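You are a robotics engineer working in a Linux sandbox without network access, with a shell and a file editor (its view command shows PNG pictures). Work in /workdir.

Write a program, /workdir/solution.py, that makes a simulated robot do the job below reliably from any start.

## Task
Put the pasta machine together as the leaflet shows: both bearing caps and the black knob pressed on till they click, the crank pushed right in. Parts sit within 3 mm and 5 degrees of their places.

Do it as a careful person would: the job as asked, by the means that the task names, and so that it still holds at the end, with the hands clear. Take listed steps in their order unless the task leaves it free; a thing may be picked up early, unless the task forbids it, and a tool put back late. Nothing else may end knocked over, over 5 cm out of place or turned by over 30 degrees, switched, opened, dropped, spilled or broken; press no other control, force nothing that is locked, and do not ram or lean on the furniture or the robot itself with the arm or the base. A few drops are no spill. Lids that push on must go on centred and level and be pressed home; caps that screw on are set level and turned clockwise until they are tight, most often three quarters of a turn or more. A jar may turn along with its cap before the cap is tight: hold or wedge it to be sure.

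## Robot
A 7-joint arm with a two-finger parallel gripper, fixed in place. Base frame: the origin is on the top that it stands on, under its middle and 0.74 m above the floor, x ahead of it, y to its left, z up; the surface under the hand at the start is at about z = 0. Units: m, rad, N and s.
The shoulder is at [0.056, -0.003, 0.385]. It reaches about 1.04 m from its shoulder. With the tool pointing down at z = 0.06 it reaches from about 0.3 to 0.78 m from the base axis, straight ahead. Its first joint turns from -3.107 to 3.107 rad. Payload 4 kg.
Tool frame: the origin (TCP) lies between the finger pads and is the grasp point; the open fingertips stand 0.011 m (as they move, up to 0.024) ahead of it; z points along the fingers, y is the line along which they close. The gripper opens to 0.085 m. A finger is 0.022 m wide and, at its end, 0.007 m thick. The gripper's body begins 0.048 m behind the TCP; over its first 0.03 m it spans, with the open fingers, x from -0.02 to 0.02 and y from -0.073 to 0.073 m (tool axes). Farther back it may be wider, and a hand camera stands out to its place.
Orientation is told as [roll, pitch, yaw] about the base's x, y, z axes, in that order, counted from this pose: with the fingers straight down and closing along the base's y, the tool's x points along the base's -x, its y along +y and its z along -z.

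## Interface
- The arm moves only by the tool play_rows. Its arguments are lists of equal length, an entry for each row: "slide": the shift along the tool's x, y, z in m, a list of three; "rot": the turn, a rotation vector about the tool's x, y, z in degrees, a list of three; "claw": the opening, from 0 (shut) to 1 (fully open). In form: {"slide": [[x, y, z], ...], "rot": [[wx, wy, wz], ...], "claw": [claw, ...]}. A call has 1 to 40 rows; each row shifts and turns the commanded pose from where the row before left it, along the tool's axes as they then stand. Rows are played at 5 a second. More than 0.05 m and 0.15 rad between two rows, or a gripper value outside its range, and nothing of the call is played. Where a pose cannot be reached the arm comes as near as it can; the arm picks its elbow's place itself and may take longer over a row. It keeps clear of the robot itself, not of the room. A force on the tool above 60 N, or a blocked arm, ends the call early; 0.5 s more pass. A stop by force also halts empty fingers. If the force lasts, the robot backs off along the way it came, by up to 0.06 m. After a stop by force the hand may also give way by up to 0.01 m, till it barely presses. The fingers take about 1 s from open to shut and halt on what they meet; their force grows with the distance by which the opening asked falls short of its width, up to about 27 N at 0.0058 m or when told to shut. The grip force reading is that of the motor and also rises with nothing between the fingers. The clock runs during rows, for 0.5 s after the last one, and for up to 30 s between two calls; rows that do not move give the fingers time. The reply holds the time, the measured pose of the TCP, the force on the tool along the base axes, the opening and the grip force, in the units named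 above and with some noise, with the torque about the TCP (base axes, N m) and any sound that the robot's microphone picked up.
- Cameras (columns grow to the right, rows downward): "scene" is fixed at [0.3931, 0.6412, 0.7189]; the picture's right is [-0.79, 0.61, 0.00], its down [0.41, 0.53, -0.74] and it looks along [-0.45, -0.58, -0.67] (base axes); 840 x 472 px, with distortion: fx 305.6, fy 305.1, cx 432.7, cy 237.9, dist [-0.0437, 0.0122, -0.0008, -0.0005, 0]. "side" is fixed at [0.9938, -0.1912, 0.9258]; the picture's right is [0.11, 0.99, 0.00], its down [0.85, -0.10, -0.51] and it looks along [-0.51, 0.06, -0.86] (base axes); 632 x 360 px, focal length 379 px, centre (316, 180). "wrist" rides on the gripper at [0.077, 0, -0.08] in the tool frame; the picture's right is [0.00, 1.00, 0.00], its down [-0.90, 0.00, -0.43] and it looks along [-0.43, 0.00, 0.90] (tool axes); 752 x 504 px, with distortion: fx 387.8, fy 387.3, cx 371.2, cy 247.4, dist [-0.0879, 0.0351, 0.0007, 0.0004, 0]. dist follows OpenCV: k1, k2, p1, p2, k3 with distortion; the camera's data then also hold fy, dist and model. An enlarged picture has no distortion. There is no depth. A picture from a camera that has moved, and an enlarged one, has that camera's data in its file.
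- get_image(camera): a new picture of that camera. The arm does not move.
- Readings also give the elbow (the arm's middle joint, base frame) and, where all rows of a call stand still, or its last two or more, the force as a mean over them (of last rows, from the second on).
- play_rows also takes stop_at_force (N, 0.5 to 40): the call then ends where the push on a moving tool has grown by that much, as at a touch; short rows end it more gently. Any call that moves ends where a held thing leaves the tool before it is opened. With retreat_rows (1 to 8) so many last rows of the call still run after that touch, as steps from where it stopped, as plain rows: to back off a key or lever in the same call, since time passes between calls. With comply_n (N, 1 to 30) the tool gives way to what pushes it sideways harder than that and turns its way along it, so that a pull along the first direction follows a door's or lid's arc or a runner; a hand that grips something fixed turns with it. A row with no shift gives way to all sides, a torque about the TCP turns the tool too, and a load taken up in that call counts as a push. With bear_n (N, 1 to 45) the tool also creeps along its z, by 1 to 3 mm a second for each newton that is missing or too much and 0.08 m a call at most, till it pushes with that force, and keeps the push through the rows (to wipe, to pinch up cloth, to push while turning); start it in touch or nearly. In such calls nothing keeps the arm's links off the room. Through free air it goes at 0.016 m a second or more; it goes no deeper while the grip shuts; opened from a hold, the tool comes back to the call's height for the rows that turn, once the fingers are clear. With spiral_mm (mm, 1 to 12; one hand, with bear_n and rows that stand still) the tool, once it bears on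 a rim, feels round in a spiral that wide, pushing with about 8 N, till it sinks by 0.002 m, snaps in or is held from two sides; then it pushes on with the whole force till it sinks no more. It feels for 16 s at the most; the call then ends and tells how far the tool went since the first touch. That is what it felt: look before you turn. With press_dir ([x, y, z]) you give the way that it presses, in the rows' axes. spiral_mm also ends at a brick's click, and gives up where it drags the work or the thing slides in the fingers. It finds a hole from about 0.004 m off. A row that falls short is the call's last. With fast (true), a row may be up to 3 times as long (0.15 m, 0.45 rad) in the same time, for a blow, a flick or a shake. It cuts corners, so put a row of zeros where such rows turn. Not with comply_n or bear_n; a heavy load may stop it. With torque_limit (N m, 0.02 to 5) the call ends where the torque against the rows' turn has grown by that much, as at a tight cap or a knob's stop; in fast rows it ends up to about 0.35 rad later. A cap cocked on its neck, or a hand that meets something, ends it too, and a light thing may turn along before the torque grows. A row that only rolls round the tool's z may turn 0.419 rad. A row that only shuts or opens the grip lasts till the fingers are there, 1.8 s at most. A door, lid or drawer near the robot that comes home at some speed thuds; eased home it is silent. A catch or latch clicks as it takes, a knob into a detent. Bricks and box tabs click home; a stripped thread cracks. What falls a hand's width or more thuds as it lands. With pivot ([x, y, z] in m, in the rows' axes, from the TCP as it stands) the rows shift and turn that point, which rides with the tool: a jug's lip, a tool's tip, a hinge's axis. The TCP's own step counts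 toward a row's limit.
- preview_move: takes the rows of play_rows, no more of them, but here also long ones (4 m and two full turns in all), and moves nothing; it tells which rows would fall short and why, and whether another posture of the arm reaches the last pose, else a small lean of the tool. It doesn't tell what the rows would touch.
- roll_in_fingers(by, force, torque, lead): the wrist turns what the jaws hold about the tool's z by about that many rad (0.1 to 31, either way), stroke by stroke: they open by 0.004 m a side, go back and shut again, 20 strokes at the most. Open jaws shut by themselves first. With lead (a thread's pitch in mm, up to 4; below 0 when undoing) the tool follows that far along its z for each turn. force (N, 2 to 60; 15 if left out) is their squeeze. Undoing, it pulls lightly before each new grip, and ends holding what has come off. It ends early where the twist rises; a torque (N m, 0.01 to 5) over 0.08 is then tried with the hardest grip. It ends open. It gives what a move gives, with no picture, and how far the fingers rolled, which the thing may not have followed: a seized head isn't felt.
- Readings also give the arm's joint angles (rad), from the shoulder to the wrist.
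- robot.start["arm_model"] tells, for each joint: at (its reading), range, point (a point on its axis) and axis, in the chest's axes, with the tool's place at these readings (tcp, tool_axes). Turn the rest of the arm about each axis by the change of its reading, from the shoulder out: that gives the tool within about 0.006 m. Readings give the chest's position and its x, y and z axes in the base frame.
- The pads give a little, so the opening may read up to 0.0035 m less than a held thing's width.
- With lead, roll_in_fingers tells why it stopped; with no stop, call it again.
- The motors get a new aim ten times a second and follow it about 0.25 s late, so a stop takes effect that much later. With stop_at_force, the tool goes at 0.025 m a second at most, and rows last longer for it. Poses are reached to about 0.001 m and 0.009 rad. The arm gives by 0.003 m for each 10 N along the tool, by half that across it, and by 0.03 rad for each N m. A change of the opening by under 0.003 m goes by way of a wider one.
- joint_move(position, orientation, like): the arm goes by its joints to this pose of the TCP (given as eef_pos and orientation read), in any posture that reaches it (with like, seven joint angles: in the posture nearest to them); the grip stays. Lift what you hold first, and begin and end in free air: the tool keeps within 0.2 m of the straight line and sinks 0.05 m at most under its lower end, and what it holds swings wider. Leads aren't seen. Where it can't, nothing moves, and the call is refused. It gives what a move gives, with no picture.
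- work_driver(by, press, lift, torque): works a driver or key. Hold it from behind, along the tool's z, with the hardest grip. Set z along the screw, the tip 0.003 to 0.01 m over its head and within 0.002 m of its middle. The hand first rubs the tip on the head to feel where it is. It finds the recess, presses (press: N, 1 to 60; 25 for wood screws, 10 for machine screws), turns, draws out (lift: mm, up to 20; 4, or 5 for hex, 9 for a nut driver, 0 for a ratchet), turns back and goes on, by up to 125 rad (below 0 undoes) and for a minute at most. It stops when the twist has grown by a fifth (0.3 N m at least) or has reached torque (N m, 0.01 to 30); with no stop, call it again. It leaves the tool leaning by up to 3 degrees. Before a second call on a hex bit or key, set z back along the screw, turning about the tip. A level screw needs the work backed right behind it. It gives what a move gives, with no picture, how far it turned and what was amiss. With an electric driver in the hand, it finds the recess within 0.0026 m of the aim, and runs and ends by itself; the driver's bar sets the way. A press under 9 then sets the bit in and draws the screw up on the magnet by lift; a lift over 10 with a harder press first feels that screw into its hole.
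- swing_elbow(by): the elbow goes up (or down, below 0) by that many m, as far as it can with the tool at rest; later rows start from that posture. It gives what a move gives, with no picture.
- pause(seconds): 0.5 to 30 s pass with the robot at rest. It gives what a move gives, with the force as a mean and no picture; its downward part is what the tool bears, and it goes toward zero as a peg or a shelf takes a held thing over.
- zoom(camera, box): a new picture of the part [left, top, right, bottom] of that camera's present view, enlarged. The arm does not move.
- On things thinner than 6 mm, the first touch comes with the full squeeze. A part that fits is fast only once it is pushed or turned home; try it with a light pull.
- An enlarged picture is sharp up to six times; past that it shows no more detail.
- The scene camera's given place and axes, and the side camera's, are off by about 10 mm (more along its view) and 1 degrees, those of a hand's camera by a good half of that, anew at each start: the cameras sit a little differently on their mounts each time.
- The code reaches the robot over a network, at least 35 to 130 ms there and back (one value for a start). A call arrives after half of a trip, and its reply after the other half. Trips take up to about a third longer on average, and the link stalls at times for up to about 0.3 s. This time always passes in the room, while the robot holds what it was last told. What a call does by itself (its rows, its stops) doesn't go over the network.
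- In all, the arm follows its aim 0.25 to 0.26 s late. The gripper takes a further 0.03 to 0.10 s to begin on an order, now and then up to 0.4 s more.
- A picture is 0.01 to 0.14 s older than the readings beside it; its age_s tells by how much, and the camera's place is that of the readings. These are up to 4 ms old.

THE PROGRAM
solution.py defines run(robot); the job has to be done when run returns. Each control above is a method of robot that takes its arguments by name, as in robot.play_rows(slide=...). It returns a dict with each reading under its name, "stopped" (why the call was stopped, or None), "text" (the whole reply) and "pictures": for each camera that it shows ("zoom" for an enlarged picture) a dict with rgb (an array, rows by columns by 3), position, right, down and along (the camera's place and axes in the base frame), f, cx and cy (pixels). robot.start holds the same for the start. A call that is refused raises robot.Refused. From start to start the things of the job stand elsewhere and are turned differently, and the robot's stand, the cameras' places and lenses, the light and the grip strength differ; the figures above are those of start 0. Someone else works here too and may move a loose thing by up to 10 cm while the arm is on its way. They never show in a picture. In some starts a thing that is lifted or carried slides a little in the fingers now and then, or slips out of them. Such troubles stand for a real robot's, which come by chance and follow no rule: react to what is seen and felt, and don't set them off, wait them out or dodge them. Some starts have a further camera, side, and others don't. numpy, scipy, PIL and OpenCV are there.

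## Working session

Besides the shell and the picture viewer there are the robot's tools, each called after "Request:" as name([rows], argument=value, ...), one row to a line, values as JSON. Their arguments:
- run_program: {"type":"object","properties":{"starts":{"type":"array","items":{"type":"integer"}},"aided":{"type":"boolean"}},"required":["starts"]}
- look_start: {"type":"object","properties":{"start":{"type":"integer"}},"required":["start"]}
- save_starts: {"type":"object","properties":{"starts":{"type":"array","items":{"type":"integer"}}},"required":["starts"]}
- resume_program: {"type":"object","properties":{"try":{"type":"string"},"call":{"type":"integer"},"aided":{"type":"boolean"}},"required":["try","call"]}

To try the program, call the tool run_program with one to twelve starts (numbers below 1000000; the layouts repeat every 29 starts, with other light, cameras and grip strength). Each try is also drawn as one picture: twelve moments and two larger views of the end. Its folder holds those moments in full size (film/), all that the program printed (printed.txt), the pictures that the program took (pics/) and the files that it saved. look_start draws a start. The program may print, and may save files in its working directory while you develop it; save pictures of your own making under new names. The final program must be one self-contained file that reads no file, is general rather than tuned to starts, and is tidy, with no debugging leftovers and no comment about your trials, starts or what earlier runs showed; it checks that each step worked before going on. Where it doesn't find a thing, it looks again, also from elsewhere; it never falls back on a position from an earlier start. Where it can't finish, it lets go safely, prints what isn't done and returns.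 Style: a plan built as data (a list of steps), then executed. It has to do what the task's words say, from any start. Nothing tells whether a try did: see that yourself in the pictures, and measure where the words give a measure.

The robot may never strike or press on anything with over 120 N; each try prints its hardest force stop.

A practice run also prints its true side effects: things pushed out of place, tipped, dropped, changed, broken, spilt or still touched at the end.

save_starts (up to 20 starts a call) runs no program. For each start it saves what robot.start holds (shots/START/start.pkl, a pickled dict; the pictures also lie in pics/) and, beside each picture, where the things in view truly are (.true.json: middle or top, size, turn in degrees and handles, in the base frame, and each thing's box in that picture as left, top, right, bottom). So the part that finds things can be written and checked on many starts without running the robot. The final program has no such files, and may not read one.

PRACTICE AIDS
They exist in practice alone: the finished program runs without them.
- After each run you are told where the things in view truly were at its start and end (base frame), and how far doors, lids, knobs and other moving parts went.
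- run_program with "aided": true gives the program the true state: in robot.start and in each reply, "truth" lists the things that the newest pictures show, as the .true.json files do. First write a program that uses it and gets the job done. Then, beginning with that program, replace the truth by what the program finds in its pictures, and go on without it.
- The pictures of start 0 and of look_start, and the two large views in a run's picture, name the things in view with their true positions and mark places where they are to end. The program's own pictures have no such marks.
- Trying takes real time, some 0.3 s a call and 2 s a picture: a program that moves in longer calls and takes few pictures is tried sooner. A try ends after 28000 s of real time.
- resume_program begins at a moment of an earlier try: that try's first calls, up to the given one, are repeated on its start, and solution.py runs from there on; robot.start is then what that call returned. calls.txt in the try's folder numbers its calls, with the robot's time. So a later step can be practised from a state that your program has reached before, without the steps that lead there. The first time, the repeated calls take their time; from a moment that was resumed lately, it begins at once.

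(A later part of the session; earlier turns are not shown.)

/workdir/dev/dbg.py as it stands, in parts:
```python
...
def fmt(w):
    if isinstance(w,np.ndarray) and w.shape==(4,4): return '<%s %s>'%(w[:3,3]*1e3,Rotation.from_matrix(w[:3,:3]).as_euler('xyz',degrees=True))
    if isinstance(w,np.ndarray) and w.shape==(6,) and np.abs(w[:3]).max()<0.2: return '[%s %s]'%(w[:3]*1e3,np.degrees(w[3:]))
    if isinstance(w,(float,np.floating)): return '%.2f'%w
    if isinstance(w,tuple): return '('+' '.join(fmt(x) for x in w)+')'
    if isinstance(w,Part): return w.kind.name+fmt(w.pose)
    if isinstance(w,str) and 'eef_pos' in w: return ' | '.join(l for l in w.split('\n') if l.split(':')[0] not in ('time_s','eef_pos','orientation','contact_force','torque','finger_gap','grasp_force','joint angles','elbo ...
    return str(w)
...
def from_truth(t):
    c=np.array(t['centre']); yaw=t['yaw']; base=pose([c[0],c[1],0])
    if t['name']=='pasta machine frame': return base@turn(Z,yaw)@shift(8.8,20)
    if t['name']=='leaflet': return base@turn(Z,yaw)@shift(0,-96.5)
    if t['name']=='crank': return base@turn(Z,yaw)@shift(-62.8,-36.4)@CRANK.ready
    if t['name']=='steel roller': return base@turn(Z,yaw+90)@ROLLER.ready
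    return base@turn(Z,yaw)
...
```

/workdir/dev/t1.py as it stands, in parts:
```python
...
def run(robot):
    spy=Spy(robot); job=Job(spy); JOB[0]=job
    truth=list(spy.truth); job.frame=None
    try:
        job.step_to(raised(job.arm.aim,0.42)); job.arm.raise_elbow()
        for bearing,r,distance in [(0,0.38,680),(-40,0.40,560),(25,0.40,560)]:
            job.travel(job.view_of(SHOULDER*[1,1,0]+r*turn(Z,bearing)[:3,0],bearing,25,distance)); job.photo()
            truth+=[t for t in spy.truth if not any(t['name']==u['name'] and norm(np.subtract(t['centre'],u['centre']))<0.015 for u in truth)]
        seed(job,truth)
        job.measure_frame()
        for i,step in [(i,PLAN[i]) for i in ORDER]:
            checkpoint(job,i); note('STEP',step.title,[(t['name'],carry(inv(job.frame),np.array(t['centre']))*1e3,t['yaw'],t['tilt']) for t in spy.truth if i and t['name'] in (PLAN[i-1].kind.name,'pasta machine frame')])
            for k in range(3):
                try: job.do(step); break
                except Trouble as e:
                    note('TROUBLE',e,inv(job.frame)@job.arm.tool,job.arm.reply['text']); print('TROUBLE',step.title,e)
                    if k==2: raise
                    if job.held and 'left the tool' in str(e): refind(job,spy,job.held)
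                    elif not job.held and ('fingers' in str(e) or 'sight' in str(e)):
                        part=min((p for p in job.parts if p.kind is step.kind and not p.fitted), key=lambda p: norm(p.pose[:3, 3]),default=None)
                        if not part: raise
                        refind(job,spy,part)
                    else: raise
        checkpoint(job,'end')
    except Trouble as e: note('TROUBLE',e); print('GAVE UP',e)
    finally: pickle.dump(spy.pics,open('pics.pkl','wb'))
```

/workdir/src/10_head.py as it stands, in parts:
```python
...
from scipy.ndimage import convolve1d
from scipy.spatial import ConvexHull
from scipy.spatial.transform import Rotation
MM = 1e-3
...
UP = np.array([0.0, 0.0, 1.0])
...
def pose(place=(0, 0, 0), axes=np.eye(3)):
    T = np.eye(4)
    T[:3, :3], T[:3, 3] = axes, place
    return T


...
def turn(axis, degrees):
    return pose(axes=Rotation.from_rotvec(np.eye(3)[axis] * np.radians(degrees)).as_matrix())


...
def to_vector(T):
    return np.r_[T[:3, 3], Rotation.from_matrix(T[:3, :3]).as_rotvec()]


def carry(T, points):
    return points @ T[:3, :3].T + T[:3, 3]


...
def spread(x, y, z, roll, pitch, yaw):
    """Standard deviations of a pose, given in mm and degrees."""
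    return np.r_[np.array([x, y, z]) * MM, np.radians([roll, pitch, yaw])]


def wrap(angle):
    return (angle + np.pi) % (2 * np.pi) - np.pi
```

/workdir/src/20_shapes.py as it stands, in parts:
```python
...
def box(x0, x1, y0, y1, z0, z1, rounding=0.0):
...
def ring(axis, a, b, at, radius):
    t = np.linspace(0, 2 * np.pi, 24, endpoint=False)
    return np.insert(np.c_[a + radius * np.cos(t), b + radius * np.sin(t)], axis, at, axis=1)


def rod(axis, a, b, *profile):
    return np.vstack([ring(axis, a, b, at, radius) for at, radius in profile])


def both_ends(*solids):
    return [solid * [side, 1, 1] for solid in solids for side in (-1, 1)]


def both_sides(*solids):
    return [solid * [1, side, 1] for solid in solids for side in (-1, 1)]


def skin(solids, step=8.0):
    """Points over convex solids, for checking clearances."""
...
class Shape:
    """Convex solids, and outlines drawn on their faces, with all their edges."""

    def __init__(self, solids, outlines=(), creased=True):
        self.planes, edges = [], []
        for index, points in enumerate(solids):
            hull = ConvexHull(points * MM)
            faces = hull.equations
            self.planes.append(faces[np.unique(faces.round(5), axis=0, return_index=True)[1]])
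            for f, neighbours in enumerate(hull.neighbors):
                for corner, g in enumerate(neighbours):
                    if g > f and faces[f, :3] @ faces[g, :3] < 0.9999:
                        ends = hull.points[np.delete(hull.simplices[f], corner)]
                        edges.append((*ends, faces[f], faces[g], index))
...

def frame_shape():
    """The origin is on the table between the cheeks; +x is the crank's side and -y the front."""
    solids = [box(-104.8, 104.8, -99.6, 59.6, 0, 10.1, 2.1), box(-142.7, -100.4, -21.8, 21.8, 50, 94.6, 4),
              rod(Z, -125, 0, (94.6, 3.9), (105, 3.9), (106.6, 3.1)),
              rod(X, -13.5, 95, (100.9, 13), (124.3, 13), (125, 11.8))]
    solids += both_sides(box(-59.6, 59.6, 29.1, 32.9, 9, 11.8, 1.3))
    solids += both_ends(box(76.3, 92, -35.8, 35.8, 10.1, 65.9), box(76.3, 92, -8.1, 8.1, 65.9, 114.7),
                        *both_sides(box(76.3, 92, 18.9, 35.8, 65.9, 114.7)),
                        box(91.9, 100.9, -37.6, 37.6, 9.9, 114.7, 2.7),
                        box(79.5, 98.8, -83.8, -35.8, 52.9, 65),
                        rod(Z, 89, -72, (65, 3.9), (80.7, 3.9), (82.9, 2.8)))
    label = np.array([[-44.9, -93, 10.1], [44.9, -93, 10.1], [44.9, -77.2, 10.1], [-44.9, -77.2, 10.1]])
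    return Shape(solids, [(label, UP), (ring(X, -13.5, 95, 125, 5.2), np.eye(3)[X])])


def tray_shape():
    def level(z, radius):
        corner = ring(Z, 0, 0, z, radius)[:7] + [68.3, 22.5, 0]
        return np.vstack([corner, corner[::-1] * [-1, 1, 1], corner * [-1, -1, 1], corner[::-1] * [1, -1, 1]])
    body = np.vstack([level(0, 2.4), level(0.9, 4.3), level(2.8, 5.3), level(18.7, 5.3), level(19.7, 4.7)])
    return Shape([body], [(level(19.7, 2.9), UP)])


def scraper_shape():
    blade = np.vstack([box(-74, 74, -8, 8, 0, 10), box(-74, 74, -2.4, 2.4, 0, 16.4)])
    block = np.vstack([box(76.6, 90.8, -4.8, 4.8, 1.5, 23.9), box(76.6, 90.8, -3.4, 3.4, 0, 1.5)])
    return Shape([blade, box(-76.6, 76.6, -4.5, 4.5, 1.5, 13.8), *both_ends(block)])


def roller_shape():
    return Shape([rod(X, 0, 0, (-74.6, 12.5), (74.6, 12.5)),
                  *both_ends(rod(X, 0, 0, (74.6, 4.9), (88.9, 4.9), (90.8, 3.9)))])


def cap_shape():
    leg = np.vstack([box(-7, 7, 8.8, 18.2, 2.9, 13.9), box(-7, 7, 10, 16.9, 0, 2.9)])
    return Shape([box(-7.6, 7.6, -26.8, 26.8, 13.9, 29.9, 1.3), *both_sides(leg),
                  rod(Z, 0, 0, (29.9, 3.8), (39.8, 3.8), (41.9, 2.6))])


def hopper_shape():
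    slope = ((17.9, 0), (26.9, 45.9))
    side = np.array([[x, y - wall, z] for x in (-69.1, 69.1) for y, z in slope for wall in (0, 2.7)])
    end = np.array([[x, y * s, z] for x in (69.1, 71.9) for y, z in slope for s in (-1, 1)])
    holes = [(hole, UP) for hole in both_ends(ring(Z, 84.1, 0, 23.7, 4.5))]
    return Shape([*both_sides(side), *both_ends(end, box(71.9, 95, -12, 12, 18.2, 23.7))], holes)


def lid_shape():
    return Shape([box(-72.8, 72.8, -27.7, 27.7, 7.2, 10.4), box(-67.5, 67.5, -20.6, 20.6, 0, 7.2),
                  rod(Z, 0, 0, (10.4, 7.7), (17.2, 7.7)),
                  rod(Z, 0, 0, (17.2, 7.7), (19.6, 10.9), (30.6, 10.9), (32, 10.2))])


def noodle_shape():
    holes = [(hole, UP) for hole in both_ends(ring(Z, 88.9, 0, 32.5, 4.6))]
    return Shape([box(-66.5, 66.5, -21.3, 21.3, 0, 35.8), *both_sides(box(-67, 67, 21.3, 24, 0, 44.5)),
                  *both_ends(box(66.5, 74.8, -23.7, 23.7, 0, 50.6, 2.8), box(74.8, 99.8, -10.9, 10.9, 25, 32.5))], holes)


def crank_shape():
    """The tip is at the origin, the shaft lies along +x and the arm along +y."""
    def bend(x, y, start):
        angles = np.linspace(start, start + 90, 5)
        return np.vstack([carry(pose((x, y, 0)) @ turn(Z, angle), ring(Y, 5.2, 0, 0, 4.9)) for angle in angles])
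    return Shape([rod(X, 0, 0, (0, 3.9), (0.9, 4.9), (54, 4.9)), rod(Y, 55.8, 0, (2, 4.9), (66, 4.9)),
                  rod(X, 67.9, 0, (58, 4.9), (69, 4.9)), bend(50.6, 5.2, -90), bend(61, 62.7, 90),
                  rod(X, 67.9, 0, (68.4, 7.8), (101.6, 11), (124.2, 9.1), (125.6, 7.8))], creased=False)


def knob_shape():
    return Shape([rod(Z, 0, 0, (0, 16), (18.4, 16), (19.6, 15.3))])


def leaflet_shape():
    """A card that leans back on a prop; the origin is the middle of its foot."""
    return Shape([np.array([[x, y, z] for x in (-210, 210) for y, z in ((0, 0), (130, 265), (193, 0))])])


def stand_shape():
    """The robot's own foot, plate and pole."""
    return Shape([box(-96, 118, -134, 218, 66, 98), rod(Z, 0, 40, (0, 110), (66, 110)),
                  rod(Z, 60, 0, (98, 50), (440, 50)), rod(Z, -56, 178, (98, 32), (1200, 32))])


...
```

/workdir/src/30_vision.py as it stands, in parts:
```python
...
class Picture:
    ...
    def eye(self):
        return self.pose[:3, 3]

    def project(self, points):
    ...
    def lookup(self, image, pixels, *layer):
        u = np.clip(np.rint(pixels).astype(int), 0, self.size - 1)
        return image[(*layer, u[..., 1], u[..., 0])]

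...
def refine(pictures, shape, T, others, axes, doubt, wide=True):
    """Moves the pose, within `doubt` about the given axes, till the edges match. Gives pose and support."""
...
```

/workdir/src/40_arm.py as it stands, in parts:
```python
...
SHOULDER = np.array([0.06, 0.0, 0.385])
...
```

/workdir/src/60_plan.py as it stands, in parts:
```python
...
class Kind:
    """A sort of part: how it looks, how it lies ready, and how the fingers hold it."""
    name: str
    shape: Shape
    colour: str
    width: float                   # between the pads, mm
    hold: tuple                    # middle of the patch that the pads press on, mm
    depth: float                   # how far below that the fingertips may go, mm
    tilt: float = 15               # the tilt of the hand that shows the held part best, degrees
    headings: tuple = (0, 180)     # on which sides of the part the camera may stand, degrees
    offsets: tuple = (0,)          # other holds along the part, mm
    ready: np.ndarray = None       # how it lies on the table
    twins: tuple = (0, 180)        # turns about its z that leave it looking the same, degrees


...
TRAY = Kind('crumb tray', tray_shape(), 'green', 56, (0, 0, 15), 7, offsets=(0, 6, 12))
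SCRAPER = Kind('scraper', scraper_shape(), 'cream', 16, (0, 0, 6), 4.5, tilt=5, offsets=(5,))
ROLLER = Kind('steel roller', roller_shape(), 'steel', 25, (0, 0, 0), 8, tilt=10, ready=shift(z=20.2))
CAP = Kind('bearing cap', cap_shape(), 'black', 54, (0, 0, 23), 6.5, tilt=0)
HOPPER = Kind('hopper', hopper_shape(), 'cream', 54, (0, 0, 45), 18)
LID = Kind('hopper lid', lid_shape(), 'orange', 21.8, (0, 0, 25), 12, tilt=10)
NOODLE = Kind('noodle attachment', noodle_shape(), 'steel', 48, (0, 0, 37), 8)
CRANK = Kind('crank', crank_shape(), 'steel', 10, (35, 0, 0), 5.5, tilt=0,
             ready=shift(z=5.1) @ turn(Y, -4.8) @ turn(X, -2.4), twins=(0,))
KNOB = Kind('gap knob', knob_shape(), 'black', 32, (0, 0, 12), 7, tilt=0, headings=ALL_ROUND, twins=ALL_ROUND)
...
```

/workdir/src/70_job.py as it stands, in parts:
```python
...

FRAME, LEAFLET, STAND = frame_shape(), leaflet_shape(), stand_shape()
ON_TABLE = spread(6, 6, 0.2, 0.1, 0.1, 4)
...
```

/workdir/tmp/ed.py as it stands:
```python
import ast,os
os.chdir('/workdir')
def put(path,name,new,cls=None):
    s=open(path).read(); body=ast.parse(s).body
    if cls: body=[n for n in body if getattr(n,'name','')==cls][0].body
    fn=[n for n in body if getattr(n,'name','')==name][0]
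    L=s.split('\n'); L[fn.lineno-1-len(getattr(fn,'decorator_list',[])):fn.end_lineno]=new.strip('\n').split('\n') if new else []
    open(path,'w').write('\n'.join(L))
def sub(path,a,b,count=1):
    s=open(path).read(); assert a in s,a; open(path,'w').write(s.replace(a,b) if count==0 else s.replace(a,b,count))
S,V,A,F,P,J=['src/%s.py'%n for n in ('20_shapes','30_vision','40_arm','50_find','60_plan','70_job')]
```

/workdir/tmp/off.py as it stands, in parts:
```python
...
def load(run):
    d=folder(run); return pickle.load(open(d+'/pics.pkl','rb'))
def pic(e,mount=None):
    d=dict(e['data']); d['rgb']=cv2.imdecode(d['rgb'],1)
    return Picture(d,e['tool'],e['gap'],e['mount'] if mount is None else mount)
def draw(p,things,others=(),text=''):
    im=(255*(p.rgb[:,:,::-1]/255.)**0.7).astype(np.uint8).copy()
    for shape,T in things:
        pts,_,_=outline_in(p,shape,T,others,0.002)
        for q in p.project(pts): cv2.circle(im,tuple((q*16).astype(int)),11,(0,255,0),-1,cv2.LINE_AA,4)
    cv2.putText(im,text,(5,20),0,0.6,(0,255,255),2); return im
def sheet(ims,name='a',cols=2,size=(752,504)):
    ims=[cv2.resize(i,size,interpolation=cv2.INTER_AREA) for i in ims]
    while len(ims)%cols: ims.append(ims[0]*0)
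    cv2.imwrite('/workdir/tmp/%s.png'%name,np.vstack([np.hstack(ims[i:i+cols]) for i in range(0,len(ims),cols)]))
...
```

```bash
cd /workdir/tmp; cat > e.py <<'E'
from ed import *
sub(S,'''    """Convex solids, and outlines drawn on their faces, with all their edges."""

    def __init__(self, solids, outlines=(), creased=True):
        self.planes, edges = [], []
''','''    """Convex solids, and outlines drawn on their faces, with all their edges. `painted` solids show the colour."""

    def __init__(self, colour, solids, outlines=(), painted=None, creased=True):
        self.colour, self.solids = colour, solids
        self.paint = skin([solid - np.clip(0.4 * (solid - solid.mean(0)), -2.5, 2.5) for solid in painted or solids])
        self.planes, edges = [], []
''')
put(S,'frame_shape','''
def frame_shape():
    """The origin is on the table between the cheeks; +x is the crank's side and -y the front."""
    red = [box(-142.7, -100.4, -21.8, 21.8, 50, 94.6, 4),
           *both_ends(box(76.3, 92, -35.8, 35.8, 10.1, 65.9), box(76.3, 92, -8.1, 8.1, 65.9, 114.7),
                      *both_sides(box(76.3, 92, 18.9, 35.8, 65.9, 114.7)), box(91.9, 100.9, -37.6, 37.6, 9.9, 114.7, 2.7))]
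    steel = [box(-104.8, 104.8, -99.6, 59.6, 0, 10.1, 2.1), *both_sides(box(-59.6, 59.6, 29.1, 32.9, 9, 11.8, 1.3)),
             rod(Z, -125, 0, (94.6, 3.9), (105, 3.9), (106.6, 3.1)), rod(X, -13.5, 95, (100.9, 13), (124.3, 13), (125, 11.8)),
             *both_ends(box(79.5, 98.8, -83.8, -35.8, 52.9, 65), rod(Z, 89, -72, (65, 3.9), (80.7, 3.9), (82.9, 2.8)))]
    label = np.array([[-44.9, -93, 10.1], [44.9, -93, 10.1], [44.9, -77.2, 10.1], [-44.9, -77.2, 10.1]])
    return Shape('red', red + steel, [(label, UP), (ring(X, -13.5, 95, 125, 5.2), np.eye(3)[X])], painted=red)
''')
sub(S,"Shape([body], [(level","Shape('green', [body], [(level")
sub(S,"Shape([blade,","Shape('pale', [blade,")
sub(S,"""Shape([rod(X, 0, 0, (-74.6, 12.5), (74.6, 12.5)),
                  *both""","""Shape('pale', [rod(X, 0, 0, (-74.6, 12.5), (74.6, 12.5)),
                          *both""")
sub(S,"""Shape([box(-7.6, 7.6, -26.8, 26.8, 13.9, 29.9, 1.3), *both_sides(leg),
                  rod""","""Shape('black', [box(-7.6, 7.6, -26.8, 26.8, 13.9, 29.9, 1.3), *both_sides(leg),
                           rod""")
sub(S,"Shape([*both_sides(side)","Shape('pale', [*both_sides(side)")
put(S,'lid_shape','''
def lid_shape():
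    return Shape('orange', [box(-72.8, 72.8, -27.7, 27.7, 7.2, 10.4), box(-67.5, 67.5, -20.6, 20.6, 0, 7.2),
                            rod(Z, 0, 0, (10.4, 7.7), (17.2, 7.7)),
                            rod(Z, 0, 0, (17.2, 7.7), (19.6, 10.9), (30.6, 10.9), (32, 10.2))])
''')
put(S,'noodle_shape','''
def noodle_shape():
    holes = [(hole, UP) for hole in both_ends(ring(Z, 88.9, 0, 32.5, 4.6))]
    red = both_ends(box(66.5, 74.8, -23.7, 23.7, 0, 50.6, 2.8))
    steel = [box(-66.5, 66.5, -21.3, 21.3, 0, 35.8), *both_sides(box(-67, 67, 21.3, 24, 0, 44.5)),
             *both_ends(box(74.8, 99.8, -10.9, 10.9, 25, 32.5))]
    return Shape('red', red + steel, holes, painted=both_ends(box(66.5, 74.8, -23.7, 23.7, 40, 50.6)))
''')
sub(S,'''    return Shape([rod(X, 0, 0, (0, 3.9), (0.9, 4.9), (54, 4.9)), rod(Y, 55.8, 0, (2, 4.9), (66, 4.9)),
                  rod(X, 67.9, 0, (58, 4.9), (69, 4.9)), bend(50.6, 5.2, -90), bend(61, 62.7, 90),
                  rod(X, 67.9, 0, (68.4, 7.8), (101.6, 11), (124.2, 9.1), (125.6, 7.8))], creased=False)
''','''    steel = [rod(X, 0, 0, (0, 3.9), (0.9, 4.9), (54, 4.9)), rod(Y, 55.8, 0, (2, 4.9), (66, 4.9)),
             rod(X, 67.9, 0, (58, 4.9), (69, 4.9)), bend(50.6, 5.2, -90), bend(61, 62.7, 90)]
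    handle = rod(X, 67.9, 0, (68.4, 7.8), (101.6, 11), (124.2, 9.1), (125.6, 7.8))
    return Shape('pale', [*steel, handle], painted=steel, creased=False)
''')
sub(S,"Shape([rod(Z, 0, 0, (0, 16)","Shape('black', [rod(Z, 0, 0, (0, 16)")
put(S,'leaflet_shape','''
def leaflet_shape():
    """A card that leans back on a prop; the origin is the middle of its foot."""
    def strip(x0, x1, low, high):
        return np.array([[x, 130 * up + back, 265 * up] for x in (x0, x1) for up in (low, high) for back in (0, 2)])
    prism = np.array([[x, y, z] for x in (-210, 210) for y, z in ((0, 0), (130, 265), (193, 0))])
    return Shape('pale', [prism], painted=[strip(-210, 210, 0, 0.03), strip(-210, 210, 0.96, 1), *both_ends(strip(200, 210, 0, 1))])
''')
sub(S,"""Shape([box(-96, 118, -134, 218, 66, 98), rod(Z, 0, 40, (0, 110), (66, 110)),
                  rod""","""Shape('black', [box(-96, 118, -134, 218, 66, 98), rod(Z, 0, 40, (0, 110), (66, 110)),
                           rod""")
sub('src/10_head.py','from scipy.spatial import ConvexHull','from scipy.spatial import ConvexHull, cKDTree')
sub(P,"    colour: str\n","")
for c in ('green','cream','steel','black','orange'): sub(P,"(), '%s',"%c,"(),",0)
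E
python3 e.py; cat > ../src/50_find.py <<'E'


# ---------------------------------------------------------------- finding things on the table

CELL = 4 * MM
FIELD = np.array([[-0.1, -0.8], [1.0, 0.7]])
ROUGHLY_ON_TABLE = spread(4, 4, 1, 0.2, 0.2, 3)


def chroma(picture):
    """Logarithms of red over green, of blue over green, and of green."""
    red, green, blue = np.moveaxis(np.log(cv2.GaussianBlur(picture.rgb.astype(np.float32), (0, 0), 0.7) + 4), 2, 0)
    return np.dstack([red - green, blue - green, green])


def table_tint(picture):
    """The colour of the table before the robot, against which all other colours are told."""
    places = np.array([carry(pose(SHOULDER * [1, 1, 0]) @ turn(Z, bearing), np.array([distance, 0, 0]))
                       for distance in np.linspace(0.15, 0.35, 12) for bearing in range(-40, 40, 2)])
    pixels = picture.project(places)
    return np.median(picture.lookup(chroma(picture), pixels[picture.lookup(picture.free, pixels) > 0]), 0)[:2]


def colour_masks(picture, tint):
    """How surely each pixel has each of the parts' colours, from -1 to 1."""
    red, blue, light = np.moveaxis(chroma(picture) - np.float32([*tint, 0]), 2, 0)
    wood = (np.hypot(red, blue) < 0.07) & (picture.free > 0)
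    light = light - np.median(light[wood] if wood.sum() > 2000 else light)
    grey = np.minimum(blue - red - 0.19, red + 0.38) / 0.06
    margins = {'pale': np.minimum(grey, (light + 0.55) / 0.15), 'black': np.minimum(grey, (-0.25 - light) / 0.15),
               'green': (-0.33 - red) / 0.08, 'red': np.minimum(red - 0.3, red + 2 * blue - 0.3) / 0.1,
               'orange': np.minimum(red - blue - 0.17, 0.6 - red - 2 * blue) / 0.06}
    return {colour: np.clip(margin, -1, 1) for colour, margin in margins.items()}


def paint_and_halo(shape, rest):
    """Points that show the colour of a thing lying this way, and points just beside them that do not."""
    paint, bulk = carry(rest, shape.paint), carry(rest, shape.skin)
    beside = paint[:, None] + ring(Z, 0, 0, 0, 10)[::3] * MM
    if shape.colour != 'red':
        beside = beside[cKDTree(bulk[:, :2]).query(beside[..., :2])[0] > 5 * MM]
    else:
        beside = beside[cKDTree(paint[:, :2]).query(beside[..., :2])[0] > 8 * MM]
    random = np.random.default_rng(0)
    return random.permutation(paint)[:120], random.permutation(beside)[:120]


class Survey:
    """Finds things in some pictures of the table, leaving out what is already accounted for."""

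    def __init__(self, pictures, tint, known=()):
        self.pictures, self.known = pictures, []
        self.masks = [colour_masks(picture, tint) for picture in pictures]
        self.open = [picture.free.copy() for picture in pictures]
        self.cells = np.stack(np.meshgrid(*[np.arange(*span, CELL) for span in FIELD.T], [0], indexing='ij'), -1)[:, :, 0]
        self.pixels, self.layers = {}, {}
        for shape, T in known:
            self.account_for(shape, T)

    def account_for(self, shape, T):
        self.known.append((shape, T))
        self.layers.clear()
        for picture, mask in zip(self.pictures, self.open):
            for solid in shape.solids:
                corners = carry(T, solid * MM)
                if ((corners - picture.eye) @ picture.pose[:3, 2]).min() > 0.02:
                    cv2.fillConvexPoly(mask, cv2.convexHull(picture.project(corners).astype(np.int32)), 0)

    def layer(self, colour, level):
        """For each cell at this level above the table, how surely the pictures show the colour there."""
        if level not in self.pixels:
            self.pixels[level] = [picture.project(self.cells + UP * level * CELL).astype(np.float32) for picture in self.pictures]
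        if (colour, level) not in self.layers:
            votes, voters = 0, 1e-3
            for pixels, masks, clear in zip(self.pixels[level], self.masks, self.open):
                seen = cv2.remap(clear, pixels, None, cv2.INTER_NEAREST)
                votes, voters = votes + seen * cv2.remap(masks[colour], pixels, None, cv2.INTER_LINEAR), voters + seen
            self.layers[colour, level] = np.pad(cv2.blur(np.float32(votes / voters), (2, 2), anchor=(0, 0)) * 0 + np.float32(votes / voters), 80)
        return self.layers[colour, level]

    def guesses(self, shape, rest, span):
        """The few poses in which the thing would cover its colour best."""
        rows, columns = self.cells.shape[:2]
        paint, halo = paint_and_halo(shape, rest)
        yaws = np.arange(0, span, max(3, 0.35 / norm(np.ptp(paint[:, :2], axis=0)) * 2))
        scores = np.zeros((len(yaws), rows, columns), np.float32)
        for score, yaw in zip(scores, yaws):
            for points, weight in ((paint, 1 / len(paint)), (halo, -1 / len(halo))):
                for i, j, level in np.rint(carry(turn(Z, yaw), points) / CELL).astype(int) + [80, 80, 0]:
                    score += weight * self.layer(shape.colour, level)[i:i + rows, j:j + columns]
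        for _ in range(4):
            k, i, j = np.unravel_index(scores.argmax(), scores.shape)
            yield scores[k, i, j] / 2, pose(self.cells[i, j]) @ turn(Z, yaws[k]) @ rest
            scores[np.abs(wrap(np.radians(yaws - yaws[k]) * 360 / span)) < 0.5, max(i - 4, 0):i + 5, max(j - 4, 0):j + 5] = -2

    def find(self, shape, rests, span=360):
        """Where the thing lies, in one of its ways of resting, or None."""
        found = []
        for rest in rests:
            for score, T in self.guesses(shape, rest, span):
                if score < 0.25:
                    break
                views = [p for p in self.pictures if p.lookup(p.free, p.project(carry(T, shape.paint))).mean() > 0.5]
                try:
                    axes = pose(carry(T, shape.corners.mean(0)))
                    T, support = refine(views, shape, T, self.known, axes, ROUGHLY_ON_TABLE)
                except (Trouble, ValueError):
                    continue
                found.append((score + support, score, support, T))
        found.sort(key=lambda entry: -entry[0])
        return found
E
cat > f1.py <<'E'
from off import *
import time
def truths(L):
    out=[]
    for e in L[:12]:
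        out+=[t for t in e['truth'] if not any(t['name']==u['name'] and norm(np.subtract(t['centre'],u['centre']))<0.015 for u in out)]
    return out
for s in sys.argv[1:]:
    L=load('019_%s'%s); tr=truths(L); t0=time.time()
    ps=[pic(e) for e in L[:3]]; tint=table_tint(ps[0])
    def report(name,found):
        c=[from_truth(t) for t in tr if t['name']==name]
        T=found[0][3] if found else None
        err=min(((norm(T[:2,3]-U[:2,3])*1e3,np.degrees(to_vector(inv(U)@T)[5])) for U in c),default=(-1,-1)) if found else None
        print(s,'%-20s'%name,fmt(err),[fmt(f[1:3]) for f in found[:4]],'%.1fs'%(time.time()-t0)); return T
    sv=Survey(ps,tint,[(STAND,np.eye(4))])
    F=report('pasta machine frame',sv.find(FRAME,[np.eye(4)])); sv.account_for(FRAME,F)
    Lf=report('leaflet',sv.find(LEAFLET,[np.eye(4)]))
    mount=L[13]['mount']; ps=[pic(e,mount) for e in L[:5]]; F=L[13]['frame']
    sv=Survey(ps,tint,[(STAND,np.eye(4)),(FRAME,F)])
    Lf=report('leaflet',sv.find(LEAFLET,[np.eye(4)]));  sv.account_for(LEAFLET,Lf)
    for k in (TRAY,LID,NOODLE,HOPPER,ROLLER,ROLLER,SCRAPER,SCRAPER,KNOB,CAP,CAP,CRANK):
        T=report(k.name,sv.find(k.shape,[np.eye(4) if k.ready is None else k.ready],360 if k is CRANK else 180))
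        if T is not None: sv.account_for(k.shape,T)
E
python3 f1.py 0 3
```

```text
0 pasta machine frame  (6.79 -0.72) ['(0.52 0.60)', '(0.35 0.62)', '(0.39 0.50)', '(0.32 0.33)'] 2.4s
0 leaflet              (235.38 -92.42) ['(0.25 0.41)'] 4.4s
0 leaflet              None [] 7.0sTraceback (most recent call last):
  File "/workdir/tmp/f1.py", line 21, in <module>
    Lf=report('leaflet',sv.find(LEAFLET,[np.eye(4)]));  sv.account_for(LEAFLET,Lf)
                                                        ~~~~~~~~~~~~~~^^^^^^^^^^^^
  File "<string>", line 663, in account_for
  File "<string>", line 54, in carry
TypeError: 'NoneType' object is not subscriptable
```

```bash
cd /workdir/tmp; cat > t.py <<'E'
from off import *
ims=[]
for s,k in ((0,1),(3,0)):
    L=load('019_%d'%s); p=pic(L[k],L[13]['mount']); tint=table_tint(pic(L[0])); m=colour_masks(p,tint)
    im=np.zeros_like(p.rgb)
    for c,col in (('pale',(255,255,255)),('black',(255,100,0)),('green',(0,255,0)),('red',(0,0,255)),('orange',(0,160,255))): im[m[c]>0]=col
    t=[t for e in L[:5] for t in e['truth'] if t['name']=='leaflet']
    ims+=[draw(p,[(LEAFLET,from_truth(t[0]))] if t else []),im]
sheet(ims)
E
python3 t.py
```

```text
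(no output)
```

View /workdir/tmp/a.png

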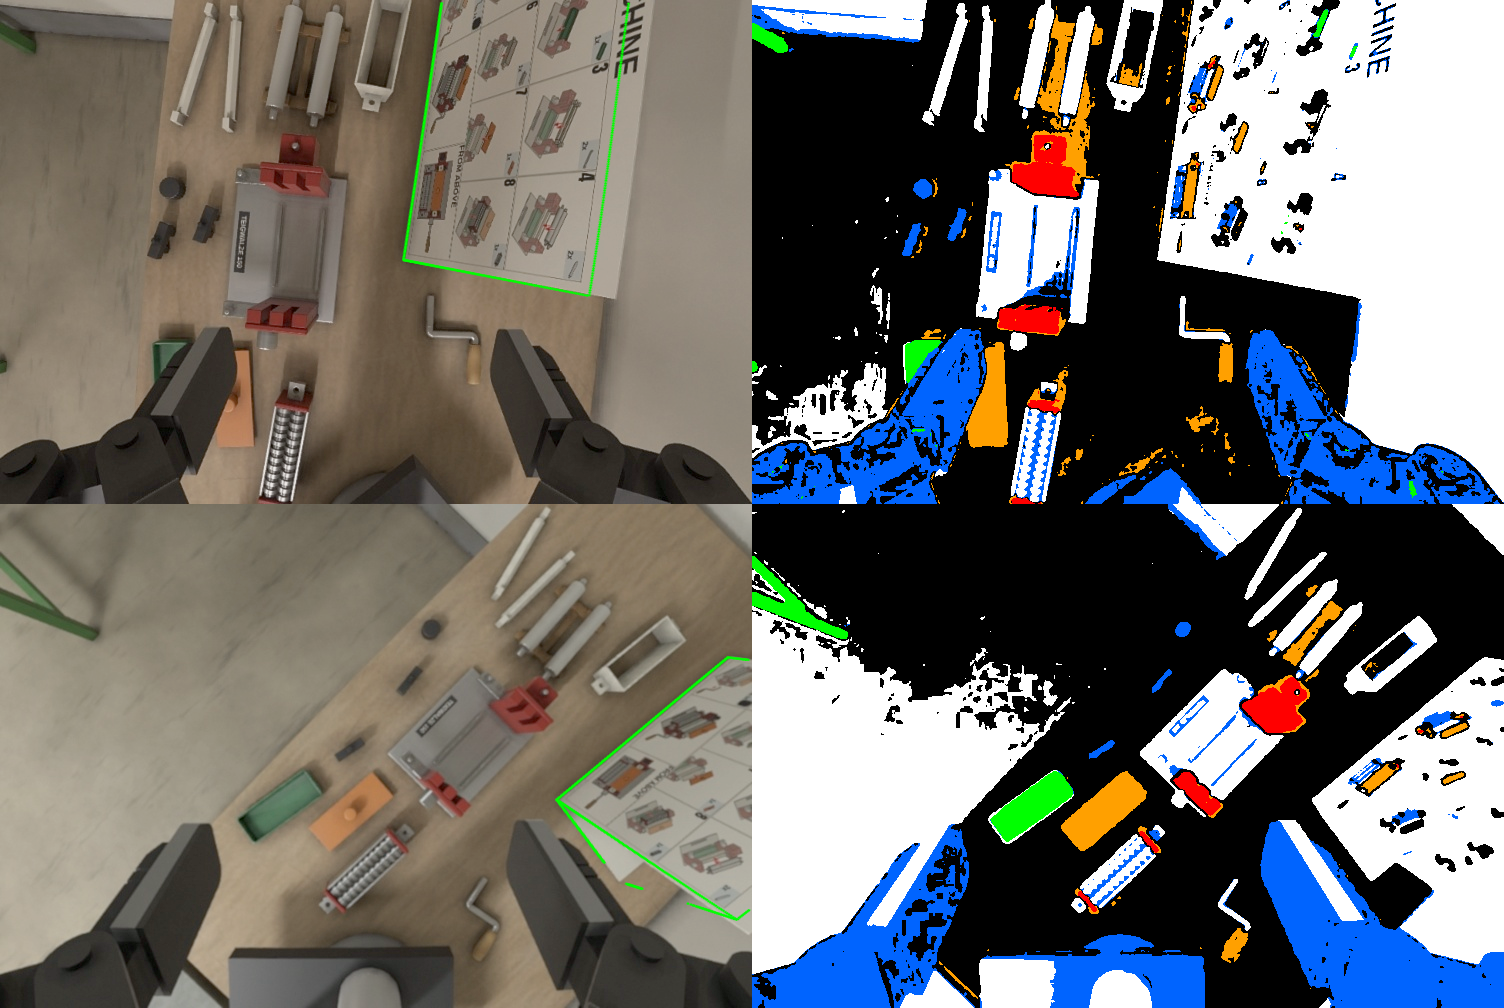

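```bash
cd /workdir/tmp; cat > t.py <<'E'
from off import *
data=[]
for s in (0,2,3,4,5,6,7,28):
    L=load('019_%d'%s); t=[t for e in L[:40] for t in e['truth'] if t['name']=='leaflet']
    if t: data.append(([pic(e,L[13]['mount']) for e in L[:2]],from_truth(t[0])))
for top in (140,147,153,160,166):
  for h in (265,):
    sh=Shape('pale',[np.array([[x,y+b,z] for x in (-210,210) for y,z in ((0,0),(top,h)) for b in (0,0.5)])])
    out=[]
    for ps,T in data:
        U,sup=refine(ps,sh,T,(),T,spread(3,3,0.5,.1,.1,1)); out.append(np.r_[sup,to_vector(inv(T)@U)[:2]*1e3])
    print(top,h,np.array(out).mean(0),np.array(out)[:,0])
E
python3 t.py
```

```text
140 265 [0.8  0.08 1.94] [0.78 0.83 0.72 0.77 0.83 0.73 0.83 0.88]
147 265 [0.85 0.33 2.06] [0.87 0.89 0.74 0.88 0.8  0.73 0.88 0.99]
153 265 [ 0.81 -0.33 -0.87] [0.78 0.99 0.73 0.7  0.62 0.96 0.88 0.78]
160 265 [0.84 0.12 0.44] [0.78 0.96 0.75 0.78 0.79 0.91 0.82 0.9 ]
166 265 [ 0.78 -0.07  1.01] [0.74 0.97 0.74 0.7  0.79 0.58 0.83 0.89]
```

```bash
cd /workdir/tmp; cat > e.py <<'E'
from ed import *
put(S,'leaflet_shape','''
def leaflet_shape():
    """A card that leans back on a prop; the origin is the middle of its foot."""
    def strip(x0, x1, low, high):
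        return np.array([[x, 153 * up + back, 265 * up] for x in (x0, x1) for up in (low, high) for back in (0, 2)])
    prism = np.array([[x, y, z] for x in (-210, 210) for y, z in ((0, 0), (153, 265), (193, 0))])
    return Shape('pale', [prism], painted=[strip(-210, 210, 0, 0.04), *both_ends(strip(195, 210, 0, 1))])
''')
sub(F,"np.pad(cv2.blur(np.float32(votes / voters), (2, 2), anchor=(0, 0)) * 0 + np.float32(votes / voters), 80)","np.pad(np.float32(votes / voters), 80)")
sub(F,"    if shape.colour != 'red':\n","    if shape.colour not in 'red' and len(shape.solids) > 0 and shape is not LEAFLET:\n")
sub(F,"query(beside[..., :2])[0] > 8 * MM]","query(beside[..., :2])[0] > 8 * MM]")
E
python3 e.py; python3 - <<'E'
import os; os.chdir('/workdir/tmp')
from ed import *
put(F,'paint_and_halo','''
def paint_and_halo(shape, rest):
    """Points that show the colour of a thing lying this way, and points just beside it that do not."""
    paint, bulk = carry(rest, shape.paint), carry(rest, shape.skin)
    beside = bulk[:, None] + ring(Z, 0, 0, 0, 8)[::3] * MM
    beside = beside[cKDTree(bulk[:, :2]).query(beside[..., :2])[0] > 6 * MM]
    beside = beside[cKDTree(paint).query(beside)[0] < 20 * MM]
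    random = np.random.default_rng(0)
    return random.permutation(paint)[:120], random.permutation(beside)[:120]
''')
E
python3 f1.py 0 3 6
```

```text
0 pasta machine frame  (6.57 -0.87) ['(0.62 0.61)', '(0.53 0.51)', '(0.42 0.39)', '(0.39 0.37)'] 2.7s
0 leaflet              (9.05 0.01) ['(0.31 0.80)', '(0.38 0.61)', '(0.30 0.33)', '(0.30 0.31)'] 5.0s
0 leaflet              (3.40 0.31) ['(0.34 0.86)', '(0.41 0.77)', '(0.31 0.82)', '(0.33 0.27)'] 8.2s
0 crumb tray           (3.03 -0.42) ['(0.47 0.74)', '(0.39 0.76)', '(0.37 0.65)', '(0.42 0.37)'] 8.8s
0 hopper lid           (0.80 -0.21) ['(0.41 0.92)', '(0.33 0.61)', '(0.33 0.28)'] 9.3s
0 noodle attachment    (0.92 -0.20) ['(0.72 0.86)', '(0.30 0.85)', '(0.48 0.42)', '(0.41 0.38)'] 10.0s
0 hopper               (1.17 0.12) ['(0.61 0.94)', '(0.34 0.93)', '(0.30 0.64)', '(0.29 0.39)'] 10.8s
0 steel roller         (1.77 0.17) ['(0.94 0.96)', '(0.95 0.95)', '(0.73 0.69)', '(0.73 0.65)'] 11.3s
0 steel roller         (1.83 0.20) ['(0.95 0.95)', '(0.73 0.69)', '(0.71 0.69)', '(0.73 0.65)'] 11.9s
0 scraper              (0.82 -0.08) ['(0.94 0.75)', '(0.89 0.75)', '(0.86 0.67)', '(0.82 0.67)'] 12.7s
0 scraper              (2.21 0.30) ['(0.89 0.75)', '(0.82 0.67)', '(0.79 0.58)', '(0.70 0.53)'] 13.5s
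0 gap knob             (1.27 120.05) ['(0.89 0.97)', '(0.90 0.96)', '(0.88 0.96)', '(0.89 0.93)'] 13.9s
0 bearing cap          (1.69 -179.97) ['(0.76 0.92)', '(0.71 0.90)', '(0.57 0.70)', '(0.54 0.45)'] 14.3s
0 bearing cap          (1.06 -179.79) ['(0.71 0.90)', '(0.49 0.90)', '(0.57 0.70)', '(0.52 0.47)'] 14.7s
0 crank                (1.78 -0.35) ['(0.81 0.79)', '(0.61 0.65)', '(0.39 0.41)'] 15.3s
3 pasta machine frame  (9.55 -0.06) ['(0.63 0.60)', '(0.59 0.46)', '(0.46 0.45)', '(0.45 0.37)'] 2.3s
3 leaflet              (10.73 0.56) ['(0.33 0.63)', '(0.30 0.36)', '(0.31 0.35)', '(0.30 0.25)'] 4.3s
3 leaflet              (1.79 -0.35) ['(0.34 0.71)', '(0.31 0.70)', '(0.34 0.23)', '(0.31 0.24)'] 7.1s
3 crumb tray           (2.14 1.16) ['(0.47 0.65)', '(0.38 0.64)', '(0.44 0.43)', '(0.41 0.35)'] 7.7s
3 hopper lid           (1.03 -0.40) ['(0.43 0.96)', '(0.34 0.32)', '(0.32 0.31)', '(0.32 0.31)'] 8.3s
3 noodle attachment    (0.91 0.07) ['(0.62 0.88)', '(0.36 0.44)', '(0.44 0.32)', '(0.32 0.43)'] 9.0s
3 hopper               (1.17 -0.07) ['(0.65 0.87)', '(0.41 0.57)', '(0.30 0.35)', '(0.30 0.29)'] 9.7s
3 steel roller         (1.75 -0.25) ['(0.96 0.90)', '(0.93 0.92)', '(0.72 0.69)', '(0.74 0.51)'] 10.3s
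3 steel roller         (1.11 -0.20) ['(0.93 0.92)', '(0.69 0.71)', '(0.71 0.68)', '(0.74 0.51)'] 10.9s
3 scraper              (0.70 -0.20) ['(0.95 0.70)', '(0.87 0.60)', '(0.86 0.58)', '(0.81 0.50)'] 11.6s
3 scraper              (0.67 -0.38) ['(0.87 0.60)', '(0.81 0.50)', '(0.73 0.58)', '(0.77 0.48)'] 12.2s
3 gap knob             (0.55 120.29) ['(0.89 0.96)', '(0.89 0.95)', '(0.88 0.95)', '(0.87 0.95)'] 12.6s
3 bearing cap          (0.47 179.49) ['(0.75 0.90)', '(0.72 0.84)', '(0.59 0.47)', '(0.49 0.42)'] 13.0s
3 bearing cap          (0.47 -179.93) ['(0.72 0.84)', '(0.49 0.90)', '(0.44 0.59)', '(0.49 0.42)'] 13.4s
3 crank                (0.75 0.07) ['(0.91 0.88)', '(0.60 0.63)', '(0.44 0.63)', '(0.47 0.47)'] 14.0s
6 pasta machine frame  (2.95 -0.26) ['(0.74 0.75)', '(0.56 0.74)', '(0.51 0.75)', '(0.58 0.56)'] 2.3s
6 leaflet              (4.99 -0.03) ['(0.33 0.77)', '(0.31 0.34)', '(0.31 0.31)', '(0.32 0.21)'] 4.4s
6 leaflet              (1.02 0.80) ['(0.39 0.78)', '(0.32 0.37)', '(0.31 0.36)', '(0.32 0.34)'] 7.4s
6 crumb tray           (2.48 179.66) ['(0.49 0.68)', '(0.44 0.66)', '(0.37 0.43)', '(0.34 0.46)'] 7.8s
6 hopper lid           (0.14 0.46) ['(0.37 0.95)', '(0.34 0.34)', '(0.31 0.32)'] 8.3s
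6 noodle attachment    (0.08 0.11) ['(0.63 0.80)', '(0.40 0.36)', '(0.42 0.30)'] 9.0s
6 hopper               (0.30 0.47) ['(0.65 0.92)', '(0.30 0.92)', '(0.29 0.92)', '(0.29 0.35)'] 10.0s
6 steel roller         (0.88 -179.65) ['(0.96 0.96)', '(0.97 0.93)', '(0.82 0.74)', '(0.77 0.52)'] 10.6s
6 steel roller         (2.15 -179.61) ['(0.97 0.93)', '(0.74 0.76)', '(0.75 0.72)', '(0.77 0.52)'] 11.2s
6 scraper              (1.82 0.52) ['(0.95 0.76)', '(0.90 0.74)', '(0.83 0.62)', '(0.81 0.61)'] 11.9s
6 scraper              (1.02 -179.09) ['(0.90 0.74)', '(0.77 0.65)', '(0.79 0.55)', '(0.71 0.43)'] 12.5s
6 gap knob             (0.67 95.55) ['(0.94 0.99)', '(0.95 0.98)', '(0.94 0.98)', '(0.92 0.97)'] 12.8s
6 bearing cap          (0.47 -179.92) ['(0.82 0.90)', '(0.75 0.92)', '(0.61 0.55)', '(0.56 0.49)'] 13.2s
6 bearing cap          (0.52 179.27) ['(0.75 0.92)', '(0.56 0.49)', '(0.51 0.47)', '(0.51 0.38)'] 13.6s
6 crank                (0.37 0.27) ['(0.90 0.88)', '(0.64 0.67)', '(0.41 0.70)', '(0.41 0.31)'] 14.2s
```

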